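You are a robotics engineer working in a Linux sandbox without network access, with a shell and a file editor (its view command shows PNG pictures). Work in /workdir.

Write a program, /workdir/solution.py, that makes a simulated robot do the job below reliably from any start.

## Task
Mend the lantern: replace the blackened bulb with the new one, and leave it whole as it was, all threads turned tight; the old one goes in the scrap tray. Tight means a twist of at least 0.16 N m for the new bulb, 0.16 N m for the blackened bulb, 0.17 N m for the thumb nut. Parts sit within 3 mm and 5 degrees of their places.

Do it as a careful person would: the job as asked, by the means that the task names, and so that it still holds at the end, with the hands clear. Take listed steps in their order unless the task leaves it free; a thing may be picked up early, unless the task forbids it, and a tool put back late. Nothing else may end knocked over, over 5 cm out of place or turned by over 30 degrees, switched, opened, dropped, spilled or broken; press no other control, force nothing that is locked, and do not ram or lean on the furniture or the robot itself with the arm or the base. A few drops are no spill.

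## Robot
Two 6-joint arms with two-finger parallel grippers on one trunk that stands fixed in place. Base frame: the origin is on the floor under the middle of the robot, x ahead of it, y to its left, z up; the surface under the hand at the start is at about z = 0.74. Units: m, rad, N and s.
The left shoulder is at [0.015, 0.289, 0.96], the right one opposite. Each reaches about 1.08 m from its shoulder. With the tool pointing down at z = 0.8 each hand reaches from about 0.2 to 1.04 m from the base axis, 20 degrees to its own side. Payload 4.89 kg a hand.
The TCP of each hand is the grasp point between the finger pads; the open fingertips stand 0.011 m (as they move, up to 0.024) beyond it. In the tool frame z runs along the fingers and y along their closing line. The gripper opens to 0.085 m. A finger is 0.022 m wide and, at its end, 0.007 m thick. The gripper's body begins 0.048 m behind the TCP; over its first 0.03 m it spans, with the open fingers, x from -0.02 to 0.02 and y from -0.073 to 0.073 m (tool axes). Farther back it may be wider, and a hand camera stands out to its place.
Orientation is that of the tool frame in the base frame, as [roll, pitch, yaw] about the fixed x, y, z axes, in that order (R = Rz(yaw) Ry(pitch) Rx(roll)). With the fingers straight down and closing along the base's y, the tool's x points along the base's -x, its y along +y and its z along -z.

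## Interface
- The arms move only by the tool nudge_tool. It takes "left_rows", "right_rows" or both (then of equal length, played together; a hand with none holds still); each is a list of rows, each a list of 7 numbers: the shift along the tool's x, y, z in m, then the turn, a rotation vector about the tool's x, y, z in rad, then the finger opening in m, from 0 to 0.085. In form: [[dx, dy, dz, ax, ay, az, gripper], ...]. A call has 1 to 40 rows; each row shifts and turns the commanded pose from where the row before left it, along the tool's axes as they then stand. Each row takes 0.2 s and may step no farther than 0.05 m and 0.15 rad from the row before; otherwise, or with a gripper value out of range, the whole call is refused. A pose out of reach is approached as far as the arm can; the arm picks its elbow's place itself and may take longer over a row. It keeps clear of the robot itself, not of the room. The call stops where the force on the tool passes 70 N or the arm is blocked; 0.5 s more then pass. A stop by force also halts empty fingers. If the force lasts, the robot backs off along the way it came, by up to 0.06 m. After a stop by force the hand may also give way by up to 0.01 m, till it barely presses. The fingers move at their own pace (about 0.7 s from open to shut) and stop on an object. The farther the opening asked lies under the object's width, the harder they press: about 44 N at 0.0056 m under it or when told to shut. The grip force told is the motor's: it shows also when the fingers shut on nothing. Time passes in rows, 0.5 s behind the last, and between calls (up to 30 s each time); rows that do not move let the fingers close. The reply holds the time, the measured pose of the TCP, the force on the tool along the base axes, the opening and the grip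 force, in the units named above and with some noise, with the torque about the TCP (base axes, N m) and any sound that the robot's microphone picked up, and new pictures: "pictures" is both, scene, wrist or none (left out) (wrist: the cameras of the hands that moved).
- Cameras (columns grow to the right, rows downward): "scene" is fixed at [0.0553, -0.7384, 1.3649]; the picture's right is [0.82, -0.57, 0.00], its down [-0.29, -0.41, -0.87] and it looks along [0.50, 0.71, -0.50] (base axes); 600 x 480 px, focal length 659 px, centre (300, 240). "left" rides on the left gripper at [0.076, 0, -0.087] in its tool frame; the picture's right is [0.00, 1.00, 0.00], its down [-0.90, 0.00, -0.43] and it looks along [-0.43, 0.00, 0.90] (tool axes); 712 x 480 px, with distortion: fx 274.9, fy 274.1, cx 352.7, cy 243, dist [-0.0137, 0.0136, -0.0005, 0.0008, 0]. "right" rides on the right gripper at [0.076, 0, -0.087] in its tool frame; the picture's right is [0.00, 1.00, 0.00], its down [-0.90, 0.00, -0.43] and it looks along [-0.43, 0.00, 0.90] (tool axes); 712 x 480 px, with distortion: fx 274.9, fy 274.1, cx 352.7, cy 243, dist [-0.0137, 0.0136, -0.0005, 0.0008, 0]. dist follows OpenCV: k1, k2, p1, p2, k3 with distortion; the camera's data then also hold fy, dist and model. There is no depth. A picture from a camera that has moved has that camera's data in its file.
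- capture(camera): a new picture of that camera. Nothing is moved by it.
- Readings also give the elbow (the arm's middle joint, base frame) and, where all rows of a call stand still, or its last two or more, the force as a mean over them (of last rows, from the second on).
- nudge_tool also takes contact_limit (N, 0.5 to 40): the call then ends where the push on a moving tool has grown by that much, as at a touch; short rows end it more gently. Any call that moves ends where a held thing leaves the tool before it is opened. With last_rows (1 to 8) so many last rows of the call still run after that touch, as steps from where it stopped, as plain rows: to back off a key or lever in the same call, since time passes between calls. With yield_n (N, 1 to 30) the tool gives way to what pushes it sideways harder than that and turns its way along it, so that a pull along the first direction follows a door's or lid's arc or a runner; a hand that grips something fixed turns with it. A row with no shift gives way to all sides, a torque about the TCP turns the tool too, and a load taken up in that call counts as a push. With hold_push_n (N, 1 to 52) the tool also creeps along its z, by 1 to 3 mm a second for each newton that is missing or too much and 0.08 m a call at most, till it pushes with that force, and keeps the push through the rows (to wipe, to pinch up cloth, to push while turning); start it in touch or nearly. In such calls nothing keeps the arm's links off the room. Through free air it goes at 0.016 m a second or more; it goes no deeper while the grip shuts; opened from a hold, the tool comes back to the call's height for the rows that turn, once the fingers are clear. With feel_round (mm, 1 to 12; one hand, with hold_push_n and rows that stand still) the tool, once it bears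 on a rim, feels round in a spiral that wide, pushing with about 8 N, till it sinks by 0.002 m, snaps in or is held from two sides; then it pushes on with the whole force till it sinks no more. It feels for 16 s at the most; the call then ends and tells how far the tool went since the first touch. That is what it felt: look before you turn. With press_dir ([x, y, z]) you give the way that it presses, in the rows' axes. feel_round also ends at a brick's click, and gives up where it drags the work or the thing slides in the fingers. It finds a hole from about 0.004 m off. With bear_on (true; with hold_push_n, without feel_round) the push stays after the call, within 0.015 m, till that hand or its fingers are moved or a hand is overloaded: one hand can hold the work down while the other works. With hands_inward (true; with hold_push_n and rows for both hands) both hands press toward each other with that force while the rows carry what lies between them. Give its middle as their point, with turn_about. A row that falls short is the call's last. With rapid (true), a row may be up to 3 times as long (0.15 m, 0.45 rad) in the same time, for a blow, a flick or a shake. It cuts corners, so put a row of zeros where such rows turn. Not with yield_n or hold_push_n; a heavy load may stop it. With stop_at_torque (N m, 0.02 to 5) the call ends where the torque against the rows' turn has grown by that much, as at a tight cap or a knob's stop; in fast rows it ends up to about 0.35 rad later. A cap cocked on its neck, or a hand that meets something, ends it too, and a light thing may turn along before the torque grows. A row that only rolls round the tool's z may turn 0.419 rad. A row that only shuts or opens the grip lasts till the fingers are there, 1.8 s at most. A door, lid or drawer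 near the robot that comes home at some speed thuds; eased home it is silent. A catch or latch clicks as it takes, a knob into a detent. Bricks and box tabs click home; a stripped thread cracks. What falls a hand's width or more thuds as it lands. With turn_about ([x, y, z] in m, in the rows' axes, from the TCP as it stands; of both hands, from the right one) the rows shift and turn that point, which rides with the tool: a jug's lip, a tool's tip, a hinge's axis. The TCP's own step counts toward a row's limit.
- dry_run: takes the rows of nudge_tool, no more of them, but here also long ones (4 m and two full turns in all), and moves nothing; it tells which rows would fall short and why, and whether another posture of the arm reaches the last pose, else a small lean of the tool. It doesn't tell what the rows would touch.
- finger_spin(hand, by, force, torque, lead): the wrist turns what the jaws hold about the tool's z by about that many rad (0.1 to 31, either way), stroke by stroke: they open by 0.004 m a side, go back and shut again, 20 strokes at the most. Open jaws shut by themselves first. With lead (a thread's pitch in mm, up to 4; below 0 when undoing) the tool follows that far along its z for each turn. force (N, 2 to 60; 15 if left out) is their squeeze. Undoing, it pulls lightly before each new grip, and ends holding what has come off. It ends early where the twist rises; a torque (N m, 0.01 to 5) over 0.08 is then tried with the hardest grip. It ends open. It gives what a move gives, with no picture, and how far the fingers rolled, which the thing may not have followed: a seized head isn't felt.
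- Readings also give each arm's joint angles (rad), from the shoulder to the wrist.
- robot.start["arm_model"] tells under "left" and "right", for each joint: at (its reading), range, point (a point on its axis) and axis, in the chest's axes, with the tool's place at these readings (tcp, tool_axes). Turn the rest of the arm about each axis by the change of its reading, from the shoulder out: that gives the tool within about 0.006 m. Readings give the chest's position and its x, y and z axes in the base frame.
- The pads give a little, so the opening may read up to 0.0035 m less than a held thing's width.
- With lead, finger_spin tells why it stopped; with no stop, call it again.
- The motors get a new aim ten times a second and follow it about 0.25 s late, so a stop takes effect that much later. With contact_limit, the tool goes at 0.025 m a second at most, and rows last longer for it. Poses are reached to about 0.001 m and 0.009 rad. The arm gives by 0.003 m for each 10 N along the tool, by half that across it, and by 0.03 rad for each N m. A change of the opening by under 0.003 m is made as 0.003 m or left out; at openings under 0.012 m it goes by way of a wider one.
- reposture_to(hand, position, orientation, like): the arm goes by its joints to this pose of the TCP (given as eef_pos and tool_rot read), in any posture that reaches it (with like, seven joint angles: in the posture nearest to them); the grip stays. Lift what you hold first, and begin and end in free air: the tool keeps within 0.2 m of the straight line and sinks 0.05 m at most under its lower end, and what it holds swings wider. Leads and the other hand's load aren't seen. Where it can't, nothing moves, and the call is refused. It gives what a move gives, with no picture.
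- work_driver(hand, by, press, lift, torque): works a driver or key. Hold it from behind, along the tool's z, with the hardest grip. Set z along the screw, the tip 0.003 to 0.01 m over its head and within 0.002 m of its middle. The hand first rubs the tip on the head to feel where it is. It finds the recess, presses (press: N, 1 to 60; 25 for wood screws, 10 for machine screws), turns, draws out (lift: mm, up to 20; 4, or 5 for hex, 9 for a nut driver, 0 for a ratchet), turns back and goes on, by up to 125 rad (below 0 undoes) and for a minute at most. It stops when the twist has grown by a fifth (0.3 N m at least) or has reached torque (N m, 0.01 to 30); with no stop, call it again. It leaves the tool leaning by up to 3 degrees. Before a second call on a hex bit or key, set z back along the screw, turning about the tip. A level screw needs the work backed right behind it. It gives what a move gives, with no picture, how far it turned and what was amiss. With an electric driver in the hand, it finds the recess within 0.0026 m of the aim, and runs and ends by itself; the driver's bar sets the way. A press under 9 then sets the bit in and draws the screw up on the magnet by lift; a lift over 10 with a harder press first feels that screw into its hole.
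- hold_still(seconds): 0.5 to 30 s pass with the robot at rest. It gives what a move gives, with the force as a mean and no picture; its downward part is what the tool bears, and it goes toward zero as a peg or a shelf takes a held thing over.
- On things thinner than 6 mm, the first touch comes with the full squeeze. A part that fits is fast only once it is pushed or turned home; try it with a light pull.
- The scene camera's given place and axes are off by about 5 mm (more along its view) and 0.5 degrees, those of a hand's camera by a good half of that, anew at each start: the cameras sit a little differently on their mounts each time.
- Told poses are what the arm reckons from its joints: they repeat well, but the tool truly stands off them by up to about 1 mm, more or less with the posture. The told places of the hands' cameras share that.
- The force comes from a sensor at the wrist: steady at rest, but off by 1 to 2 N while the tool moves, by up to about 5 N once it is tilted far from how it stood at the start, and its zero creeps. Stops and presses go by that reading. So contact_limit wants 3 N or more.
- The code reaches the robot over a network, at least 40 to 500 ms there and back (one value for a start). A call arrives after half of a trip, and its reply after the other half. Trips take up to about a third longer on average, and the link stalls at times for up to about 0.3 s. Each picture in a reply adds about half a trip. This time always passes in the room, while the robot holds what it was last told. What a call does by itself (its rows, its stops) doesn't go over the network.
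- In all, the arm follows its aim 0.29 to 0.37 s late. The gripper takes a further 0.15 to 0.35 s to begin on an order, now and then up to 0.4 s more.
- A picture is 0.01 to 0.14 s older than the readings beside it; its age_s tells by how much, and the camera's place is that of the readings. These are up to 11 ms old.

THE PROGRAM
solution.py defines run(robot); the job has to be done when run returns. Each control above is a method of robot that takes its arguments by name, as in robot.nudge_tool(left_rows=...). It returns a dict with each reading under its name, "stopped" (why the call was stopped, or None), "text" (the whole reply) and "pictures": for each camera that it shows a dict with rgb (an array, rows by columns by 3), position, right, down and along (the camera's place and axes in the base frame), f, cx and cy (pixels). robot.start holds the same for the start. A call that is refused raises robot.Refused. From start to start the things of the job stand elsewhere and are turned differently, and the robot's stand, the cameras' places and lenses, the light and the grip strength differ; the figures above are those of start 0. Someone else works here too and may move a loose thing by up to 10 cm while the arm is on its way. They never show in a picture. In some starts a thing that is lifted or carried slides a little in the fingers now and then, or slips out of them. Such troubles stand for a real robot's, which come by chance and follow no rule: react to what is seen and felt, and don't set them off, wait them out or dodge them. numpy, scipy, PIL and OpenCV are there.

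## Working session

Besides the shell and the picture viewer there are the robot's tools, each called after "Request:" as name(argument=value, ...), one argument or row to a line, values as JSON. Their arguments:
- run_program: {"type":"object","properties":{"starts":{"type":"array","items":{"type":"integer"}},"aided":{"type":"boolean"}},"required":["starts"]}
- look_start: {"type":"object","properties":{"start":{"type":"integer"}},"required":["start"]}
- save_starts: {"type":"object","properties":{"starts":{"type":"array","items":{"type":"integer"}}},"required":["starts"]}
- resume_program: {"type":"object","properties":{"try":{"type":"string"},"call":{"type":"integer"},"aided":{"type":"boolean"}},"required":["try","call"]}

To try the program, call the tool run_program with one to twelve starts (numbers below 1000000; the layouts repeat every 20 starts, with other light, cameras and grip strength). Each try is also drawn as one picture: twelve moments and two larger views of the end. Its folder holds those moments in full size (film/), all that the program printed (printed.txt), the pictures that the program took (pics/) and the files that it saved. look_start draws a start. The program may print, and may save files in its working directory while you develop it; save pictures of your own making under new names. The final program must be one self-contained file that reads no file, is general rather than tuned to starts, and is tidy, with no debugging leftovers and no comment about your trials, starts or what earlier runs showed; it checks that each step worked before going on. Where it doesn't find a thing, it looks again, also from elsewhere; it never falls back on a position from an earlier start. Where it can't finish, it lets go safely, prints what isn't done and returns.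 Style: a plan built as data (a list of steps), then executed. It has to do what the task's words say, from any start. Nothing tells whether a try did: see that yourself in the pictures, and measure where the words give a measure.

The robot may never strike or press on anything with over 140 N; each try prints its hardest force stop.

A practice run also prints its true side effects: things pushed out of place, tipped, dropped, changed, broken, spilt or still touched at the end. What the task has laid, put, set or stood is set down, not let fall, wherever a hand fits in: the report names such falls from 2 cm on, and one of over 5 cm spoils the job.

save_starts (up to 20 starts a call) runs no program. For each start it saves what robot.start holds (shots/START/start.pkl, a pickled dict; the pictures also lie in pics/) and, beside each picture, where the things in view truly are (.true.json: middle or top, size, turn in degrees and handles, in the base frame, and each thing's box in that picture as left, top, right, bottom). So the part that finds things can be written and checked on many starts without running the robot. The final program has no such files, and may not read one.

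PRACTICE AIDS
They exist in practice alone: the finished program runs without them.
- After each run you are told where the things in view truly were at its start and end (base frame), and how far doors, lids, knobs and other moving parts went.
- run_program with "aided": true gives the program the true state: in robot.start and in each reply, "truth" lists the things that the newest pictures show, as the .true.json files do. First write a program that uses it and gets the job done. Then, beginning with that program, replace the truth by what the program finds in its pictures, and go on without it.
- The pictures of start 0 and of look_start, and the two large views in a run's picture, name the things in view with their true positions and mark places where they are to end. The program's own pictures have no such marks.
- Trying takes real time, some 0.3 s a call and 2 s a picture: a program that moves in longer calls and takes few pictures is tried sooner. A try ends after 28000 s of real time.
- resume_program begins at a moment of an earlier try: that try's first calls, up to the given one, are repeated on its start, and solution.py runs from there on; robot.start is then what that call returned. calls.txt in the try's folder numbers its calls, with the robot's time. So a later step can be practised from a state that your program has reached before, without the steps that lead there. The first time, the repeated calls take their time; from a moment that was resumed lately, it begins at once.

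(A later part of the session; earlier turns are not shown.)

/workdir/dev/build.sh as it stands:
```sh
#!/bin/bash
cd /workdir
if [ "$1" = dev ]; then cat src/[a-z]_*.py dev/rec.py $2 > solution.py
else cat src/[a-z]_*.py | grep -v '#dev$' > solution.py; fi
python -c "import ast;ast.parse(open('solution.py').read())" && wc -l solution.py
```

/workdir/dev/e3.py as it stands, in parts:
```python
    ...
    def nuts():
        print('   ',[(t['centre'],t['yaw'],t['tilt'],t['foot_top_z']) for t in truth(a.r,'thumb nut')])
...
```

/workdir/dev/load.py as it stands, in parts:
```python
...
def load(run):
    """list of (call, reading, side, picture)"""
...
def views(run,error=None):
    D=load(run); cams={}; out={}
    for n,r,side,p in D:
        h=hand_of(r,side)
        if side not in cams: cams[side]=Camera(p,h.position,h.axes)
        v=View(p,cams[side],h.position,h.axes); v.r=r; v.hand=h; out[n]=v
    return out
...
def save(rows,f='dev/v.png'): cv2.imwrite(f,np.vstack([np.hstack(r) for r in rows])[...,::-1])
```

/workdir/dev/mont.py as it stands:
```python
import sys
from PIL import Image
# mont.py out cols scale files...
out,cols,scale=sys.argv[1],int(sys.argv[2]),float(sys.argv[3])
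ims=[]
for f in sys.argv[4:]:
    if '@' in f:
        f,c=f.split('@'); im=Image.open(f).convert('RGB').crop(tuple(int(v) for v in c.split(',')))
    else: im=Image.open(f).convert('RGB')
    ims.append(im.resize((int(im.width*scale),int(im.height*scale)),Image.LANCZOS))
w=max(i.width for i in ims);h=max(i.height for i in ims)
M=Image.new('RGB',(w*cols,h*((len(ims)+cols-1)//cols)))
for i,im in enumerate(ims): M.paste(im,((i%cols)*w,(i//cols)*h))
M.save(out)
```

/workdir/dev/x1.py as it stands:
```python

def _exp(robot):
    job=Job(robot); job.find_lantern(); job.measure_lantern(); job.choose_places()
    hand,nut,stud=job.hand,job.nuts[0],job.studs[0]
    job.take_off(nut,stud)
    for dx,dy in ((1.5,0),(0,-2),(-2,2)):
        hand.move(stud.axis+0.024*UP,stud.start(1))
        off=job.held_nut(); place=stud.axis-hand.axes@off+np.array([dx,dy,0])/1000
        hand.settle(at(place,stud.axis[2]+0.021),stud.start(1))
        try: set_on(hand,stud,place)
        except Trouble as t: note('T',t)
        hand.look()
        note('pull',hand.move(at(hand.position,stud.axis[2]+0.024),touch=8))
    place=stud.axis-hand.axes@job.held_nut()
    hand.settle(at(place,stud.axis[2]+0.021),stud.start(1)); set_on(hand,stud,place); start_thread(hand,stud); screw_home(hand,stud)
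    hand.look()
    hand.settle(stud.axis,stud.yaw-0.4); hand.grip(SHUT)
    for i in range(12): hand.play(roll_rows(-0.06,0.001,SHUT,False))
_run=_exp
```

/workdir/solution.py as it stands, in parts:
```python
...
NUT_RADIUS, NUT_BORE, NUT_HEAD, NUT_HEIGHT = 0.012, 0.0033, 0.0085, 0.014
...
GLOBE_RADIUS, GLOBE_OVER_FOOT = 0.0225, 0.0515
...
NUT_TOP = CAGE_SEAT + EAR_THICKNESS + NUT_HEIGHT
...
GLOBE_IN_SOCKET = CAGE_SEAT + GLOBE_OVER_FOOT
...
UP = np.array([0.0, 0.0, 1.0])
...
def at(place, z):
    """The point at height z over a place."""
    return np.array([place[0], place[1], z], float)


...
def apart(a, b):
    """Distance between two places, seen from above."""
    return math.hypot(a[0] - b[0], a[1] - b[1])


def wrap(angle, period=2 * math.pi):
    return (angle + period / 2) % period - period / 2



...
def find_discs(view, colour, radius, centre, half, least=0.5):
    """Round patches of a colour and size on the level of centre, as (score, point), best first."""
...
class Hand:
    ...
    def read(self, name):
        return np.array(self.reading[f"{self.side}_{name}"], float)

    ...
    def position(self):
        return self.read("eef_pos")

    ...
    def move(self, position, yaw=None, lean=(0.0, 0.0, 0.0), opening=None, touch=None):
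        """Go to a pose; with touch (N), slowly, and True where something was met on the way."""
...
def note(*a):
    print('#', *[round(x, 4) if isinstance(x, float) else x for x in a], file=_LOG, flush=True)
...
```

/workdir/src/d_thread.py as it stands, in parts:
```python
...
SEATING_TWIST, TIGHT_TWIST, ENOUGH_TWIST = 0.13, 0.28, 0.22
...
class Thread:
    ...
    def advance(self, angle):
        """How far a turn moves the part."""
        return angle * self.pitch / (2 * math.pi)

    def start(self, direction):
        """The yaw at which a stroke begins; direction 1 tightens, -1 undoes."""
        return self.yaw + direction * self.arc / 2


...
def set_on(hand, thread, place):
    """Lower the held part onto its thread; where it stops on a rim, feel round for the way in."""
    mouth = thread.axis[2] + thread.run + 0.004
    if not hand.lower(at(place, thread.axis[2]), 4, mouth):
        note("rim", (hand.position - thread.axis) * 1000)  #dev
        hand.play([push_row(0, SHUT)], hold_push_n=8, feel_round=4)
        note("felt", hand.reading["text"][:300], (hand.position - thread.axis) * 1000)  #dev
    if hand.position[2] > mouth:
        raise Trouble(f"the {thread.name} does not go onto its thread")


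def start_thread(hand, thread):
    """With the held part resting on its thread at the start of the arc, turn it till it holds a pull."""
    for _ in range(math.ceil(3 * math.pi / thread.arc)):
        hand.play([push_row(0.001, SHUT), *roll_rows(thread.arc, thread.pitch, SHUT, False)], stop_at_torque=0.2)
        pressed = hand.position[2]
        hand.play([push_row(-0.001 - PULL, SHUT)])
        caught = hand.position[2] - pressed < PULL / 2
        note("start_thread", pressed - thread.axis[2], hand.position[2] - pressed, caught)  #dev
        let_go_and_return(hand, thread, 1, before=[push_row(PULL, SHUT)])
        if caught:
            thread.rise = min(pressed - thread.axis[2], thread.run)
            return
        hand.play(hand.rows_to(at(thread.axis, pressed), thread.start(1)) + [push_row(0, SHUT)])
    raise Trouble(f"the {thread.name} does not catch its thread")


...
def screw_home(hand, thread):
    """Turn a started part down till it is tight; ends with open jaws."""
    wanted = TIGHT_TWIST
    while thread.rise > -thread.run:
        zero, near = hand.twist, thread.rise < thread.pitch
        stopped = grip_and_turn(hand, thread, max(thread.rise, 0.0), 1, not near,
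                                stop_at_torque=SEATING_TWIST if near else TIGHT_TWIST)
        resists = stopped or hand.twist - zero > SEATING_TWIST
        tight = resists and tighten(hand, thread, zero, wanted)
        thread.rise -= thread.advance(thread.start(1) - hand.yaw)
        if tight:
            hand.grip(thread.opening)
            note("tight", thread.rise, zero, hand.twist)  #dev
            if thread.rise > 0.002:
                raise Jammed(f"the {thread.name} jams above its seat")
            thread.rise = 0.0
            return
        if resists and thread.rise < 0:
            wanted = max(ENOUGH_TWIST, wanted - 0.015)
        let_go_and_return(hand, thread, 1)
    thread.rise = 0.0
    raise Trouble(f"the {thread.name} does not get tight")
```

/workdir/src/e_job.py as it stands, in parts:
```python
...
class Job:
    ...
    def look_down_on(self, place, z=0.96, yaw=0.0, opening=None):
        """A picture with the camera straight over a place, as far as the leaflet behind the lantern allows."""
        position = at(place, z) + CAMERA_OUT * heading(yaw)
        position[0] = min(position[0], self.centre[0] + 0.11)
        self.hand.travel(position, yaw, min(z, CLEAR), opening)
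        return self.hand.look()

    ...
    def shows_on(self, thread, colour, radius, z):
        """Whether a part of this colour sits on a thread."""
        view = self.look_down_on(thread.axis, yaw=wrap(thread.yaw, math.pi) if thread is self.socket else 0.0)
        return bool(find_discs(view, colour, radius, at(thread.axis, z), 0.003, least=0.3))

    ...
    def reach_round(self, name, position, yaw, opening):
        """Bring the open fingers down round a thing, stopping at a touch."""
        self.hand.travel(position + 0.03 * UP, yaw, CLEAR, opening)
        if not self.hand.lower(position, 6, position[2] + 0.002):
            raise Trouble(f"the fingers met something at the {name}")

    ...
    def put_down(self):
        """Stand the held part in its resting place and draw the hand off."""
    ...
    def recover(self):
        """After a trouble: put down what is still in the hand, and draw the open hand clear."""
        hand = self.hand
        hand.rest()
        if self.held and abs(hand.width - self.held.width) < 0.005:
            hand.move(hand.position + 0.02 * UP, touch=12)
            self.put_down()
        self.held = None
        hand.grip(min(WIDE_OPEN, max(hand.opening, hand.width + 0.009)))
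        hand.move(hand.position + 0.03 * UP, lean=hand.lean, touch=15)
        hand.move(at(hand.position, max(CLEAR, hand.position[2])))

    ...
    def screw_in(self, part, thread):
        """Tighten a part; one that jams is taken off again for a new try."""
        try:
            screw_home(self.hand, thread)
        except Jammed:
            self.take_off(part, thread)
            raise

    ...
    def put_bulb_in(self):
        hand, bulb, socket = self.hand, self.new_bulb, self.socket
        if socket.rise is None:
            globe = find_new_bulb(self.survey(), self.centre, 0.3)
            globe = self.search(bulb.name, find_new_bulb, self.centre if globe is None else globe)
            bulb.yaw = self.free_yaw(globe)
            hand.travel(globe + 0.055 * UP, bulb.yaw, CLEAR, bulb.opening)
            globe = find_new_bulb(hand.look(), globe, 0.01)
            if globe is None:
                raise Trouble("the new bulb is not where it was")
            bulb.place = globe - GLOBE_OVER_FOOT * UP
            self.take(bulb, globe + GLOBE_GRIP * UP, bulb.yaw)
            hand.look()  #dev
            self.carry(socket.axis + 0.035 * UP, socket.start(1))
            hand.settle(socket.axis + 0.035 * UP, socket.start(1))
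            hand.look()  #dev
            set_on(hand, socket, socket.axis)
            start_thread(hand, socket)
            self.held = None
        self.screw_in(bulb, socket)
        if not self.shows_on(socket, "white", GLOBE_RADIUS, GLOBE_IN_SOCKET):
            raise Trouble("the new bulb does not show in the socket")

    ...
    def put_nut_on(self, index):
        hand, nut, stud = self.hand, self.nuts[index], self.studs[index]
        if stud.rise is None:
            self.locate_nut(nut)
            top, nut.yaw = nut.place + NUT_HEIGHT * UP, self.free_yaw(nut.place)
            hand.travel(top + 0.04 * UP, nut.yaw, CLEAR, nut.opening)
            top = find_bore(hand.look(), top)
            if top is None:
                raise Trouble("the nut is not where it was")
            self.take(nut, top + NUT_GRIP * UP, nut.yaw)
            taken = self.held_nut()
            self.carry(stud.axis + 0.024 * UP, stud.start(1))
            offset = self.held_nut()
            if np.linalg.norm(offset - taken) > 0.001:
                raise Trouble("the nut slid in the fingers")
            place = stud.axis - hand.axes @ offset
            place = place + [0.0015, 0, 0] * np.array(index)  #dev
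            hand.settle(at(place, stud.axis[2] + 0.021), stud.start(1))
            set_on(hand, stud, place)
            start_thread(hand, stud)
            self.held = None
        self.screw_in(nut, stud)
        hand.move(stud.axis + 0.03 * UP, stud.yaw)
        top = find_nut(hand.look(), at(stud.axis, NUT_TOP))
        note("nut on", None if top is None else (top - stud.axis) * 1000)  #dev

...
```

```bash
cd /workdir/runs && for s in 24 23; do grep -A1000 '# off' 011_start$s/log.txt | grep -B1 '^# \(rim\|felt\|T\|pull\|start\|tight \)' | grep -v '^--' | cut -c1-330 | head -22; grep '# tighten' 011_start$s/log.txt | cut -d' ' -f3 | tr '\n' ' '; echo; tail -14 011_start$s/log.txt | awk '{print $1,$5,$7,$8,$10}' | tr '\n' ';'; echo; done
```

```text
101 t229 nud contact=4 612.7,104.3,816.1 y-0.94 F-0.2,0.0,0.8 M-0.01,-0.02,-0.02 w0.0235 g44.9 STOP the force on the tool changed by as much
# rim [ 0.1169  1.7103 14.6   ]
102 t233 nud hold_pu=8 feel_ro=4 612.5,102.8,805.1 y-0.94 F-0.1,0.2,1.0 M0.01,-0.05,0.0 w0.0235 g45.2 STOP it sank and bears again, or is held from n(613,102,788,-19,0)
# felt time: 233.2
104 t236 nud contact=8 612.5,102.8,805.3 y-0.94 F-0.7,0.4,-0.2 M-0.08,-0.08,-0.02 w0.0235 g44.6 STOP the force on the tool changed by as much
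# pull True
112 t246 nud contact=8 611.9,102.7,805.8 y-0.94 F1.3,1.8,0.5 M-0.06,-0.1,-0.02 w0.0235 g45.0 STOP the force on the tool changed by as much
# pull True
117 t252 nud contact=4 609.1,106.6,816.2 y-0.94 F0.2,0.1,0.9 M-0.07,0.06,-0.02 w0.0235 g44.3 STOP the force on the tool changed by as much
# rim [-3.4831  4.0103 14.7   ]
118 t258 nud hold_pu=8 feel_ro=4 606.5,108.9,811.2 y-0.94 F-0.7,0.8,0.9 M-0.09,-0.01,-0.02 w0.0235 g45.1 STOP it sank and bears again, or is held from n(607,108,794,-19,0)
# felt time: 257.8
120 t260 nud contact=8 606.4,108.9,825.5 y-0.94 F0.4,0.5,-0.9 M-0.09,0.05,-0.04 w0.0235 g44.7  n(607,108,808,-19,0)
# pull False
126 t268 nud contact=4 610.9,104.5,816.1 y-0.94 F-0.3,0.2,1.1 M-0.09,-0.03,-0.03 w0.0235 g44.3 STOP the force on the tool changed by as much
# rim [-1.6831  1.9103 14.6   ]
127 t273 nud hold_pu=8 feel_ro=4 612.2,102.9,805.3 y-0.94 F-0.1,0.5,1.7 M-0.02,-0.03,-0.02 w0.0235 g44.6 STOP it sank and bears again, or is held from n(613,102,788,-19,0)
# felt time: 272.7
129 t277 nud  613.1,102.9,805.1 y-2.20 F1.0,-0.2,-4.7 M-0.05,-0.01,-0.04 w0.0235 g44.6 
# start_thread 0.0036 0.0 True
192 t442 nud  612.6,102.7,801.3 y-1.90 F-0.1,0.7,0.4 M-0.11,0.01,-0.03 w0.0331 g0.1  n(613,102,782,-65,0)
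# tight -0.0023 -0.02 -0.03
0.46 0.44 
194 y-1.97 M-0.05,-0.06,-0.02 w0.0331 ;195 y-1.97 M0.05,0.05,0.0 w0.0247 ;196 y-1.91 M-0.04,-0.08,-0.12 w0.0247 n(613,102,782,-64,0);197 y-1.86 M-0.05,-0.06,-0.05 w0.0245 ;198 y-1.80 M-0.1,-0.04,-0.08 w0.024 ;199 y-1.74 M-0.19,-0.09,-0.26 w0.0235 ;200 y-1.68 M-0.12,0.04,-0.43 w0.024 n(613,102,782,-63,0);201 y-1.63 M-0.09,-0.09,-0.42 w0.024 n(613,102,782,-60,0);202 y-1.56 M0.05,-0.22,-0.4 w0.024 n(613,102,782,-56,0);203 y-1.50 M-0.12,0.04,-0.24 w0.024 n(613,102,782,-53,0);204 y-1.44 M-0.04,-0.18,-0.32 w0.024 n(613,102,782,-49,0);205 y-1.38 M-0.2,0.1,-0.18 w0.024 n(613,102,782,-46,0);206 y-1.32 M0.03,-0.23,-0.22 w0.024 n(613,102,782,-42,0);207 y-1.26 M-0.18,0.04,-0.24 w0.024 n(613,102,782,-39,0);
98 t209 nud contact=4 613.3,3.7,816.7 y-0.95 F-0.2,0.2,1.8 M-0.04,-0.04,0.0 w0.0239 g40.7 STOP the force on the tool changed by as much
# rim [ 0.2006  1.5409 15.2   ]
99 t214 nud hold_pu=8 feel_ro=4 613.1,2.0,806.0 y-0.95 F1.1,0.5,0.6 M0.02,0.05,-0.03 w0.0239 g40.4 STOP it sank and bears again, or is held from n(613,2,788,-22,0)
# felt time: 214.3
101 t217 nud contact=8 613.0,2.0,806.4 y-0.95 F0.3,0.3,0.3 M-0.03,0.04,0.0 w0.0239 g41.0 STOP the force on the tool changed by as much n(613,2,788,-21,0)
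# pull True
109 t226 nud contact=8 612.5,2.1,806.2 y-0.94 F0.2,0.8,-0.1 M-0.13,0.01,-0.03 w0.0239 g40.8 STOP the force on the tool changed by as much n(613,2,788,-20,0)
# pull True
114 t232 nud contact=4 609.8,5.8,817.0 y-0.95 F0.2,0.1,0.7 M-0.04,0.03,0.02 w0.0239 g40.6 STOP the force on the tool changed by as much n(610,6,799,-21,0)
# rim [-3.2994  3.6409 15.5   ]
115 t237 nud hold_pu=8 feel_ro=4 607.0,8.5,811.8 y-0.95 F0.0,0.0,1.5 M-0.04,0.0,-0.01 w0.0239 g40.6 STOP it sank and bears again, or is held from n(607,8,794,-21,1)
# felt time: 237.0
left_joint angles: [-0.229, -0.047, 0.0, 1.676, 1.628, 1.569, -0.22 [-6.0994  6.3409 10.3   ]
# T the thumb nut does not go onto its thread
117 t240 nud contact=8 607.1,8.2,825.5 y-0.95 F0.3,0.5,-0.5 M-0.07,0.01,-0.03 w0.0239 g40.5  n(607,8,807,-21,1)
# pull False
123 t246 nud contact=4 612.4,3.6,817.0 y-0.94 F0.2,-0.5,0.8 M0.08,0.02,0.01 w0.0239 g41.5 STOP the force on the tool changed by as much n(612,4,799,-20,0)
# rim [-0.6994  1.4409 15.5   ]
124 t251 nud hold_pu=8 feel_ro=4 613.1,2.2,806.1 y-0.94 F1.1,-0.7,1.2 M0.1,-0.03,-0.01 w0.0239 g41.9 STOP it sank and bears again, or is held from n(613,2,788,-20,0)
# felt time: 250.6
126 t254 nud  613.3,2.2,805.9 y-2.19 F1.1,0.5,-4.5 M0.04,-0.03,-0.05 w0.0239 g40.7 
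# start_thread 0.0044 0.0 True
0.32 0.36 
193 y-1.97 M0.05,0.09,0.0 w0.0328 ;194 y-1.98 M-0.01,0.14,0.0 w0.0248 ;195 y-1.92 M0.0,0.18,-0.21 w0.0248 n(613,2,782,-50,0);196 y-1.86 M-0.04,0.03,-0.25 w0.0248 n(613,2,782,-46,0);197 y-1.80 M0.08,-0.03,-0.21 w0.0248 n(613,2,782,-43,0);198 y-1.73 M0.05,0.09,-0.16 w0.0248 n(613,2,782,-39,0);199 y-1.68 M0.05,0.02,-0.16 w0.0248 n(613,2,782,-36,0);200 y-1.62 M-0.11,0.0,-0.07 w0.0248 n(613,2,782,-32,0);201 y-1.55 M0.04,0.01,-0.09 w0.0248 n(613,2,782,-29,0);202 y-1.50 M0.01,0.11,-0.07 w0.0248 n(613,2,782,-26,0);203 y-1.43 M0.06,0.01,-0.06 w0.0248 n(613,2,782,-22,0);204 y-1.38 M0.03,0.07,-0.03 w0.0248 n(613,2,782,-19,0);205 y-1.31 M0.02,0.03,0.0 w0.0248 n(613,2,782,-15,0);206 y-1.25 M0.11,0.08,-0.05 w0.0248 n(613,2,782,-12,0);
```

```bash
cd /workdir && python - <<'E'
p='src/d_thread.py'; s=open(p).read()
s=s.replace('''    mouth = thread.axis[2] + thread.run + 0.004
''','''    mouth = thread.axis[2] + 1.35 * thread.run
''')
s=s.replace('''        note("felt", hand.reading["text"][:300], (hand.position - thread.axis) * 1000)  #dev
    if hand.position[2] > mouth:''','''    note("set on", (hand.position - thread.axis) * 1000)  #dev
    if hand.position[2] > mouth or apart(hand.position, place) > 0.005:''')
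s=s.replace('''            thread.rise = min(pressed - thread.axis[2], thread.run)
''','''            thread.rise = thread.run - thread.advance(thread.arc)
''')
s=s.replace('''        zero, near = hand.twist, thread.rise < thread.pitch
''','''        zero, near = hand.twist, thread.rise < thread.advance(thread.arc + 2.5)
''')
s=s.replace("if thread.rise > 0.002:","if thread.rise > 0.0015:")
s=s.replace('''        if resists and thread.rise < 0:''','''        if hand.twist - zero > SEATING_TWIST and thread.rise < 0:''')
open(p,'w').write(s)
p='src/e_job.py'; s=open(p).read()
s=s.replace('''            place = place + [0.0015, 0, 0] * np.array(index)  #dev
''','')
s=s.replace('''        if self.held and abs(hand.width - self.held.width) < 0.005:
            hand.move(hand.position + 0.02 * UP, touch=12)
            self.put_down()
''','''        holding = self.held and abs(hand.width - self.held.width) < 0.005
        if holding and not hand.move(hand.position + 0.02 * UP, touch=12):
            self.put_down()
''')
s=s.replace('''        hand, nut, stud = self.hand, self.nuts[index], self.studs[index]
        if stud.rise is None:
''','''        hand, nut, stud = self.hand, self.nuts[index], self.studs[index]
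        if stud.rise is None and not nut.resting and self.shows_on(stud, "brass", NUT_RADIUS, NUT_TOP + stud.run):
            stud.rise = stud.run
        if stud.rise is None:
''')
s=s.replace('''        hand, bulb, socket = self.hand, self.new_bulb, self.socket
        if socket.rise is None:
''','''        hand, bulb, socket = self.hand, self.new_bulb, self.socket
        if socket.rise is None and self.shows_on(socket, "white", GLOBE_RADIUS, GLOBE_IN_SOCKET + socket.run):
            socket.rise = socket.run
        if socket.rise is None:
''')
s=s.replace('''        try:
            screw_home(self.hand, thread)
''','''        if self.hand.position[2] > thread.axis[2] + 2 * thread.run:
            self.reach_round(part.name, thread.axis + thread.rise * UP, thread.start(1), thread.opening)
        try:
            screw_home(self.hand, thread)
''')
s=s.replace('''        view = self.look_down_on(thread.axis, yaw=wrap(thread.yaw, math.pi) if thread is self.socket else 0.0)
        return bool(find_discs(view, colour, radius, at(thread.axis, z), 0.003, least=0.3))''','''        return bool(find_discs(self.look_down_on(thread.axis), colour, radius, at(thread.axis, z), 0.003, least=0.3))''')
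open(p,'w').write(s)
E
dev/build.sh dev; python -m pyflakes solution.py 2>&1 | head -5
```

```text
1143 solution.py
python3.13: No module named pyflakes
```

Request:
run_program(
  starts=[44,45,46,47],
  aided=true,
)

```text
start 44: the program ran to its end; ended at 568 s after 269 calls; force stops 0; side effects: none; picture: runs/012_start44/film.png
truly, at the start (base frame, m): caged glass middle [0.613, 0.04, 0.824], turned -90.0 degrees; new bulb middle [0.441, 0.047, 0.781], turned -103.0 degrees; thumb nut middle [0.613, 0.102, 0.782], turned -90.0 degrees; thumb nut middle [0.613, -0.022, 0.782], turned -90.0 degrees; blackened bulb middle [0.613, 0.04, 0.807], turned -90.0 degrees; scrap tray top [0.578, -0.13, 0.744], turned 90.0 degrees; scrap tray middle [0.578, -0.13, 0.757], turned -90.0 degrees; socket lid middle [0.722, 0.345, 0.794], turned to -0.0 degrees (shut 0.0, open 115.0); green bus bar middle [0.638, -0.255, 0.747], turned 0.0 degrees; brown mailer right inner wall middle [0.543, 0.367, 0.741], turned to 0.0 degrees (shut 90.0, open 0.0); brown bus bar middle [0.638, -0.295, 0.747], turned 0.0 degrees; green sample socket middle [0.718, 0.345, 0.768], turned -90.0 degrees; lantern leaflet middle [0.779, 0.055, 0.873], turned -87.0 degrees; blue bus bar middle [0.638, -0.335, 0.747], turned 0.0 degrees; brown mailer right wall top middle [0.543, 0.404, 0.741], turned to 0.0 degrees (shut 90.0, open 0.0); strip gland middle [0.578, -0.387, 0.752], turned -180.0 degrees
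truly, at the end (base frame, m): caged glass middle [0.509, 0.108, 0.794], turned -91.0 degrees; new bulb middle [0.441, 0.047, 0.781], turned -103.0 degrees; thumb nut middle [0.613, 0.176, 0.747], turned 63.0 degrees; thumb nut middle [0.501, -0.036, 0.747], turned -144.0 degrees; blackened bulb middle [0.573, -0.13, 0.781], turned 84.0 degrees; scrap tray top [0.578, -0.13, 0.744], turned 90.0 degrees; lantern leaflet middle [0.779, 0.055, 0.873], turned -87.0 degrees; scrap tray middle [0.578, -0.13, 0.757], turned -90.0 degrees; bulb holder middle [0.434, 0.018, 0.75], turned -103.0 degrees; green bus bar middle [0.638, -0.255, 0.747], turned 0.0 degrees; socket lid middle [0.722, 0.345, 0.794], turned to -0.0 degrees (shut 0.0, open 115.0); green sample socket middle [0.718, 0.345, 0.768], turned -90.0 degrees; strip gland middle [0.578, -0.387, 0.752], turned -180.0 degrees; terminal block middle [0.573, -0.465, 0.747], turned -90.0 degrees; rocker switch middle [0.573, -0.52, 0.753], turned -90.0 degrees; brown bus bar middle [0.638, -0.295, 0.747], turned 0.0 degrees
truly, parts that move: socket lid turns from 0 (shut) to 115 (open) degrees: -0 at the start, -0 to -0 on the way, -0 at the end; brown mailer right inner wall turns from 90 (shut) to 0 (open) degrees: 0 at the start, 0 to 0 on the way, 0 at the end; brown mailer right wall top turns from 90 (shut) to 0 (open) degrees: 0 at the start, 0 to 0 on the way, 0 at the end; brown mailer right outer wall turns from 90 (shut) to 0 (open) degrees: -0 at the start, -0 to -0 on the way, -0 at the end; brown mailer right back ear turns from 90 (shut) to 0 (open) degrees: 0 at the start, 0 to 0 on the way, 0 at the end; brown mailer right lid wing turns from 90 (shut) to 0 (open) degrees: 0 at the start, 0 to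 0 on the way, 0 at the end; brown mailer right front ear turns from 90 (shut) to 0 (open) degrees: -0 at the start, -0 to -0 on the way, -0 at the end
Trying to screw the new bulb in: the jaws did not close on the bulb
Trying to screw the new bulb in: the jaws did not close on the bulb
Trying to screw the new bulb in: the jaws did not close on the bulb
Trying to screw the new bulb in: the jaws did not close on the bulb
Not done: screw the new bulb in; put the cage on; screw the left nut on; screw the right nut on; draw the hand clear

start 45: the program ran to its end; ended at 652 s after 271 calls; force stops 0; side effects: none; picture: runs/012_start45/film.png
truly, at the start (base frame, m): caged glass middle [0.613, 0.09, 0.824], turned -90.0 degrees; new bulb middle [0.496, 0.166, 0.781], turned -125.0 degrees; thumb nut middle [0.613, 0.152, 0.782], turned -90.0 degrees; thumb nut middle [0.613, 0.028, 0.782], turned -90.0 degrees; blackened bulb middle [0.613, 0.09, 0.807], turned -90.0 degrees; scrap tray top [0.578, -0.08, 0.744], turned 90.0 degrees; socket lid middle [0.722, 0.395, 0.794], turned to -0.0 degrees (shut 0.0, open 115.0); green sample socket middle [0.718, 0.395, 0.768], turned -90.0 degrees; brown mailer right inner wall middle [0.543, 0.417, 0.741], turned to 0.0 degrees (shut 90.0, open 0.0); bulb holder middle [0.479, 0.141, 0.75], turned -125.0 degrees; green bus bar middle [0.638, -0.205, 0.747], turned 0.0 degrees; brown mailer right wall top middle [0.543, 0.454, 0.741], turned to 0.0 degrees (shut 90.0, open 0.0); brown bus bar middle [0.638, -0.245, 0.747], turned 0.0 degrees; blue bus bar middle [0.638, -0.285, 0.747], turned 0.0 degrees; strip gland middle [0.578, -0.337, 0.752], turned -180.0 degrees; lantern leaflet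 middle [0.808, 0.086, 0.873], turned -89.0 degrees
truly, at the end (base frame, m): caged glass middle [0.573, 0.238, 0.794], turned -90.0 degrees; new bulb middle [0.496, 0.166, 0.781], turned -125.0 degrees; thumb nut middle [0.474, 0.241, 0.747], turned 36.0 degrees; thumb nut middle [0.501, 0.014, 0.747], turned -146.0 degrees; blackened bulb middle [0.572, -0.08, 0.781], turned 85.0 degrees; scrap tray top [0.578, -0.08, 0.744], turned 90.0 degrees; lantern leaflet middle [0.808, 0.086, 0.873], turned -89.0 degrees; bulb holder middle [0.479, 0.141, 0.75], turned -125.0 degrees; scrap tray middle [0.578, -0.08, 0.757], turned -90.0 degrees; green bus bar middle [0.638, -0.205, 0.747], turned 0.0 degrees; rocker switch middle [0.573, -0.47, 0.753], turned -90.0 degrees; terminal block middle [0.573, -0.415, 0.747], turned -90.0 degrees; strip gland middle [0.578, -0.337, 0.752], turned -180.0 degrees; brown bus bar middle [0.638, -0.245, 0.747], turned 0.0 degrees; brown mailer right inner wall middle [0.543, 0.417, 0.741], turned to 0.0 degrees (shut 90.0, open 0.0); strip base middle [0.668, -0.485, 0.769], turned -90.0 degrees
truly, parts that move: socket lid turns from 0 (shut) to 115 (open) degrees: -0 at the start, -0 to -0 on the way, -0 at the end; brown mailer right inner wall turns from 90 (shut) to 0 (open) degrees: 0 at the start, 0 to 0 on the way, 0 at the end; brown mailer right wall top turns from 90 (shut) to 0 (open) degrees: 0 at the start, 0 to 0 on the way, 0 at the end; brown mailer right outer wall turns from 90 (shut) to 0 (open) degrees: -0 at the start, -0 to -0 on the way, -0 at the end; brown mailer right back ear turns from 90 (shut) to 0 (open) degrees: 0 at the start, 0 to 0 on the way, 0 at the end; brown mailer right front ear turns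 from 90 (shut) to 0 (open) degrees: -0 at the start, -0 to -0 on the way, -0 at the end; brown mailer right lid wing turns from 90 (shut) to 0 (open) degrees: 0 at the start, 0 to 0 on the way, 0 at the end
Trying to screw the new bulb in: the jaws did not close on the bulb
Trying to screw the new bulb in: the jaws did not close on the bulb
Trying to screw the new bulb in: the jaws did not close on the bulb
Trying to screw the new bulb in: the jaws did not close on the bulb
Not done: screw the new bulb in; put the cage on; screw the left nut on; screw the right nut on; draw the hand clear

start 46: the program ran to its end; ended at 630 s after 271 calls; force stops 0; side effects: none; picture: runs/012_start46/film.png
truly, at the start (base frame, m): caged glass middle [0.613, 0.04, 0.824], turned -90.0 degrees; new bulb middle [0.465, 0.1, 0.781], turned -57.0 degrees; thumb nut middle [0.613, 0.102, 0.782], turned -90.0 degrees; thumb nut middle [0.613, -0.022, 0.782], turned -90.0 degrees; blackened bulb middle [0.613, 0.04, 0.807], turned -90.0 degrees; scrap tray top [0.578, -0.13, 0.744], turned 90.0 degrees; scrap tray middle [0.578, -0.13, 0.757], turned -90.0 degrees; green bus bar middle [0.638, -0.255, 0.747], turned 0.0 degrees; brown bus bar middle [0.638, -0.295, 0.747], turned 0.0 degrees; blue bus bar middle [0.638, -0.335, 0.747], turned 0.0 degrees; bulb holder middle [0.481, 0.075, 0.75], turned -57.0 degrees; strip gland middle [0.578, -0.387, 0.752], turned -180.0 degrees; brown mailer right inner wall middle [0.543, 0.367, 0.741], turned to 0.0 degrees (shut 90.0, open 0.0); socket lid middle [0.722, 0.345, 0.794], turned to -0.0 degrees (shut 0.0, open 115.0); brown mailer right wall top middle [0.543, 0.404, 0.741], turned to 0.0 degrees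 (shut 90.0, open 0.0); green sample socket middle [0.718, 0.345, 0.768], turned -90.0 degrees
truly, at the end (base frame, m): caged glass middle [0.549, 0.156, 0.794], turned -90.0 degrees; new bulb middle [0.465, 0.1, 0.781], turned -57.0 degrees; thumb nut middle [0.614, 0.236, 0.747], turned 35.0 degrees; thumb nut middle [0.501, -0.036, 0.747], turned -146.0 degrees; blackened bulb middle [0.572, -0.129, 0.781], turned 84.0 degrees; scrap tray top [0.578, -0.13, 0.744], turned 90.0 degrees; bulb holder middle [0.481, 0.075, 0.75], turned -57.0 degrees; scrap tray middle [0.578, -0.13, 0.757], turned -90.0 degrees; lantern leaflet middle [0.914, 0.1, 0.873], turned -101.0 degrees; green bus bar middle [0.638, -0.255, 0.747], turned 0.0 degrees; socket lid middle [0.722, 0.345, 0.794], turned to -0.0 degrees (shut 0.0, open 115.0); green sample socket middle [0.718, 0.345, 0.768], turned -90.0 degrees; strip gland middle [0.578, -0.387, 0.752], turned -180.0 degrees; terminal block middle [0.573, -0.465, 0.747], turned -90.0 degrees; brown bus bar middle [0.638, -0.295, 0.747], turned 0.0 degrees; brown mailer right inner wall middle [0.543, 0.367, 0.741], turned to 0.0 degrees (shut 90.0, open 0.0)
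truly, parts that move: brown mailer right inner wall turns from 90 (shut) to 0 (open) degrees: 0 at the start, 0 to 0 on the way, 0 at the end; socket lid turns from 0 (shut) to 115 (open) degrees: -0 at the start, -0 to -0 on the way, -0 at the end; brown mailer right wall top turns from 90 (shut) to 0 (open) degrees: 0 at the start, 0 to 0 on the way, 0 at the end; brown mailer right outer wall turns from 90 (shut) to 0 (open) degrees: -0 at the start, -0 to -0 on the way, -0 at the end; brown mailer right back ear turns from 90 (shut) to 0 (open) degrees: 0 at the start, 0 to 0 on the way, 0 at the end; brown mailer right front ear turns from 90 (shut) to 0 (open) degrees: -0 at the start, -0 to -0 on the way, -0 at the end; brown mailer back wall turns from 90 (shut) to 0 (open) degrees: -0 at the start, -0 to -0 on the way, -0 at the end; brown mailer right lid wing turns from 90 (shut) to 0 (open) degrees: 0 at the start, 0 to 0 on the way, 0 at the end
Trying to screw the new bulb in: the jaws did not close on the bulb
Trying to screw the new bulb in: the jaws did not close on the bulb
Trying to screw the new bulb in: the jaws did not close on the bulb
Trying to screw the new bulb in: the jaws did not close on the bulb
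Not done: screw the new bulb in; put the cage on; screw the left nut on; screw the right nut on; draw the hand clear

start 47: the program ran to its end; ended at 593 s after 270 calls; force stops 0; side effects: none; picture: runs/012_start47/film.png
truly, at the start (base frame, m): caged glass middle [0.563, 0.09, 0.824], turned -90.0 degrees; new bulb middle [0.466, 0.097, 0.781], turned -102.0 degrees; thumb nut middle [0.563, 0.152, 0.782], turned -90.0 degrees; thumb nut middle [0.563, 0.028, 0.782], turned -90.0 degrees; blackened bulb middle [0.563, 0.09, 0.807], turned -90.0 degrees; scrap tray top [0.6, -0.062, 0.744], turned -80.0 degrees; scrap tray middle [0.6, -0.062, 0.757], turned 100.0 degrees; green bus bar middle [0.588, -0.205, 0.747], turned 0.0 degrees; brown bus bar middle [0.588, -0.245, 0.747], turned 0.0 degrees; blue bus bar middle [0.588, -0.285, 0.747], turned 0.0 degrees; socket lid middle [0.672, 0.395, 0.794], turned to -0.0 degrees (shut 0.0, open 115.0); strip gland middle [0.528, -0.337, 0.752], turned -180.0 degrees; brown mailer right inner wall middle [0.493, 0.417, 0.741], turned to 0.0 degrees (shut 90.0, open 0.0); bulb holder middle [0.459, 0.068, 0.75], turned -102.0 degrees; cartridge fuse middle [0.733, -0.26, 0.76], turned -90.0 degrees; green sample socket middle [0.668, 0.395, 0.768], turned -90.0 degrees
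truly, at the end (base frame, m): caged glass middle [0.511, 0.218, 0.794], turned -90.0 degrees; new bulb middle [0.466, 0.097, 0.781], turned -102.0 degrees; thumb nut middle [0.426, 0.162, 0.747], turned 34.0 degrees; thumb nut middle [0.483, -0.038, 0.747], turned -146.0 degrees; blackened bulb middle [0.594, -0.063, 0.781], turned 84.0 degrees; scrap tray top [0.6, -0.062, 0.744], turned -80.0 degrees; bulb holder middle [0.459, 0.068, 0.75], turned -102.0 degrees; scrap tray middle [0.6, -0.062, 0.757], turned 100.0 degrees; lantern leaflet middle [0.812, 0.121, 0.873], turned -93.0 degrees; green bus bar middle [0.588, -0.205, 0.747], turned 0.0 degrees; socket lid middle [0.672, 0.395, 0.794], turned to -0.0 degrees (shut 0.0, open 115.0); green sample socket middle [0.668, 0.395, 0.768], turned -90.0 degrees; strip gland middle [0.528, -0.337, 0.752], turned -180.0 degrees; terminal block middle [0.523, -0.415, 0.747], turned -90.0 degrees; rocker switch middle [0.523, -0.47, 0.753], turned -90.0 degrees; brown bus bar middle [0.588, -0.245, 0.747], turned 0.0 degrees
truly, parts that move: socket lid turns from 0 (shut) to 115 (open) degrees: -0 at the start, -0 to -0 on the way, -0 at the end; brown mailer right inner wall turns from 90 (shut) to 0 (open) degrees: 0 at the start, 0 to 0 on the way, 0 at the end; brown mailer right wall top turns from 90 (shut) to 0 (open) degrees: 0 at the start, 0 to 0 on the way, 0 at the end; brown mailer right outer wall turns from 90 (shut) to 0 (open) degrees: -0 at the start, -0 to -0 on the way, -0 at the end; brown mailer right back ear turns from 90 (shut) to 0 (open) degrees: 0 at the start, 0 to 0 on the way, 0 at the end; brown mailer right front ear turns from 90 (shut) to 0 (open) degrees: -0 at the start, -0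 to -0 on the way, -0 at the end
Trying to screw the new bulb in: the jaws did not close on the bulb
Trying to screw the new bulb in: the jaws did not close on the bulb
Trying to screw the new bulb in: the jaws did not close on the bulb
Trying to screw the new bulb in: the jaws did not close on the bulb
Not done: screw the new bulb in; put the cage on; screw the left nut on; screw the right nut on; draw the hand clear
```

```bash
cd /workdir/runs; grep -A14 -m1 'STEP screw the new' 012_start44/log.txt | cut -c1-150; for s in 44 45 46 47; do echo $s $(grep -o 'SLIP.*\|calibrated [0-9]* [0-9.]*\|# off.*' 012_start$s/log.txt); done; n=$(grep -A6 -m1 'STEP screw the new' 012_start44/log.txt | tail -1 | cut -d' ' -f1); ls 012_start44/pics | tail -22 | grep png | tr '\n' ' '
```

```text
# STEP screw the new bulb in
232 t490 nud  687.8,40.2,959.7 y-0.00 F-0.5,-0.1,0.8 M0.0,-0.08,-0.01 w0.0616 g0.1 
233 t491 nud  687.8,40.1,959.5 y-0.00 F-0.1,-0.4,0.8 M0.03,-0.04,-0.02 w0.0616 g0.1 
234 t494 nud  612.5,40.1,928.5 y1.21 F0.9,0.7,-0.1 M-0.11,0.12,-0.02 w0.0576 g0.1 
235 t495 nud  612.3,40.3,867.8 y1.20 F0.1,0.6,0.9 M-0.08,0.01,0.0 w0.0576 g0.0 
236 t497 nud contact=6 612.1,40.3,837.8 y1.20 F0.2,0.0,0.9 M-0.02,0.04,0.0 w0.0576 g0.0 
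237 t503 nud stop_at=0.28 612.1,40.5,837.0 y-1.20 F0.3,-0.7,1.5 M0.08,0.04,-0.01 w0.0 g29.4 
# TROUBLE the jaws did not close on the bulb
238 t504 nud  612.1,40.5,837.0 y-1.20 F0.2,-0.6,1.4 M0.08,0.03,-0.01 w0.0 g29.0 
239 t505 nud  612.1,40.5,837.0 y-1.20 F0.3,-0.5,1.6 M0.05,0.04,-0.01 w0.0 g28.6 
240 t506 nud  612.1,40.5,837.0 y-1.20 F0.2,-0.6,1.3 M0.08,0.04,-0.01 w0.01 g0.2 
241 t508 nud contact=15 612.1,40.4,866.9 y-1.20 F-0.4,-0.4,-0.3 M0.05,-0.07,-0.02 w0.01 g0.1 
242 t509 nud  611.5,40.0,927.8 y-1.19 F0.2,-0.5,0.7 M0.05,0.02,-0.02 w0.01 g0.1 
# STEP screw the new bulb in
243 t514 nud  611.8,39.9,927.8 y1.19 F-0.3,-0.2,0.8 M0.03,-0.05,0.0 w0.0588 g0.0 
44 calibrated 15 0.1217 # off 0.0062 # off 0.0062 SLIP[-0.7 0.2 67.1]->[-0.3 -0.2 72.7],tilt0->0 # off 0.0096
45 calibrated 14 0.1374 # off 0.0062 SLIP[-0.1 0.1 17.4]->[-0.5 -0.5 12. ],tilt0->0 # off 0.0062 # off 0.0096
46 calibrated 15 0.1723 # off 0.0062 # off 0.0062 # off 0.0096
47 calibrated 15 0.1269 # off 0.0062 # off 0.0062 # off 0.0096
236_left.png 238_left.png 240_left.png 262_left.png 265_left.png 274_left.png 276_left.png 281_left.png 291_left.png 301_left.png 310_left.png 
```

```bash
cd /workdir/runs && grep -B3 -A4 SLIP 012_start44/log.txt | cut -c1-220;  grep -B3 -A4 SLIP 012_start45/log.txt | cut -c1-220; python ../dev/mont.py ../dev/v.png 2 1.0 012_start44/pics/274_left.png@150,0,560,260 012_start44/pics/276_left.png@150,0,560,260
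```

```text
186 t388 nud  612.2,39.9,891.0 y0.00 F-0.7,0.4,0.7 M-0.08,-0.13,-0.01 w0.0448 g0.1 
187 t390 nud  612.3,39.9,891.1 y0.00 F-0.7,0.3,1.0 M-0.12,-0.08,-0.01 w0.022 g37.9 
188 t392 nud contact=15 611.8,40.1,921.1 y0.00 F-0.1,0.1,-2.2 M-0.02,-0.03,-0.01 w0.022 g37.8  C(613,40,854,-90,0)
189 t393 nud  611.8,40.2,980.7 y0.00 F0.3,0.2,-1.7 M-0.03,0.04,-0.02 w0.022 g38.0  C(612,40,908,-91,0) SLIP[-0.7  0.2 67.1]->[-0.3 -0.2 72.7],tilt0->0
190 t395 nud  507.6,108.7,980.1 y0.00 F0.1,0.0,-1.4 M0.01,0.01,-0.01 w0.022 g37.2  C(509,108,908,-91,0)
191 t396 nud  509.3,107.6,885.9 y0.00 F-0.1,0.2,-2.1 M-0.03,-0.02,0.0 w0.022 g38.0  C(510,107,814,-91,0)
192 t398 nud contact=4 508.4,108.0,866.4 y0.00 F0.1,0.2,-1.1 M-0.04,-0.02,-0.01 w0.022 g38.0 STOP the force on the tool changed by as much C(509,108,794,-91,0)
193 t399 nud  508.4,108.0,866.4 y0.00 F-0.2,0.1,1.3 M-0.02,-0.03,-0.01 w0.0452 g0.1 
94 t226 nud contact=10 612.9,151.7,832.0 y-0.94 F-0.1,0.0,-1.0 M0.01,-0.02,-0.03 w0.024 g40.4  n(613,152,815,-20,1)
95 t228 nud  613.0,151.8,928.2 y-0.94 F0.6,-0.6,-0.7 M0.09,0.08,-0.04 w0.024 g40.4  n(613,152,911,-20,1)
96 t230 nud  472.5,242.7,926.9 y0.00 F0.5,-0.2,-0.8 M0.04,0.08,-0.02 w0.0236 g40.8  n(472,243,911,35,0)
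97 t232 nud  473.5,241.5,793.0 y-0.00 F-0.3,-0.7,-0.1 M0.09,-0.05,0.01 w0.0236 g40.8  n(474,241,781,36,0) SLIP[-0.1  0.1 17.4]->[-0.5 -0.5 12. ],tilt0->0
98 t235 nud contact=4 472.9,241.3,764.1 y-0.00 F0.4,-1.1,0.8 M0.16,0.02,-0.02 w0.0236 g40.7 STOP the force on the tool changed by as much n(473,241,752,36,0)
99 t236 nud  473.9,241.4,763.9 y-0.00 F-0.3,-0.5,0.0 M0.08,-0.06,-0.03 w0.0405 g0.1  n(474,241,747,36,0)
100 t238 nud  473.2,241.6,813.7 y-0.00 F-0.2,-0.6,-0.7 M0.1,-0.04,-0.04 w0.0405 g0.1 
101 t239 nud  473.4,241.6,928.6 y-0.00 F0.1,-0.5,-1.0 M0.08,-0.01,0.0 w0.0405 g0.0 
```

View /workdir/dev/v.png

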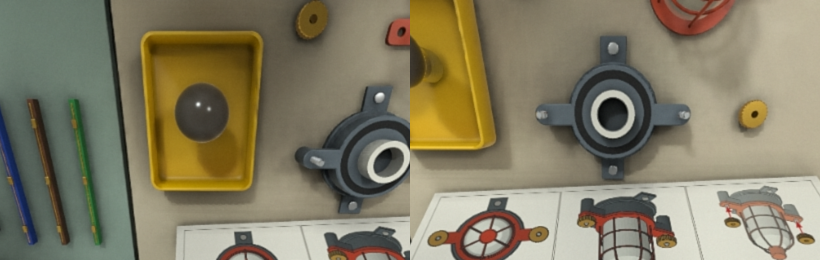

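```bash
cd /workdir && cat > dev/t9.py <<'E'
exec(open('/workdir/dev/load.py').read())
rows=[]
for run in ('010_start21','010_start22','010_start23'):
    V=views(run); row=[]
    for n,v in V.items():
        if 0.04<v.hand.width<0.047 and v.hand.read('grasp_force')>10:
            row.append(v.picture['rgb'][200:400,240:470])
    rows.append((row+[row[0]*0]*8)[:6])
save(rows)
E
python dev/t9.py
```

```text
(no output)
```

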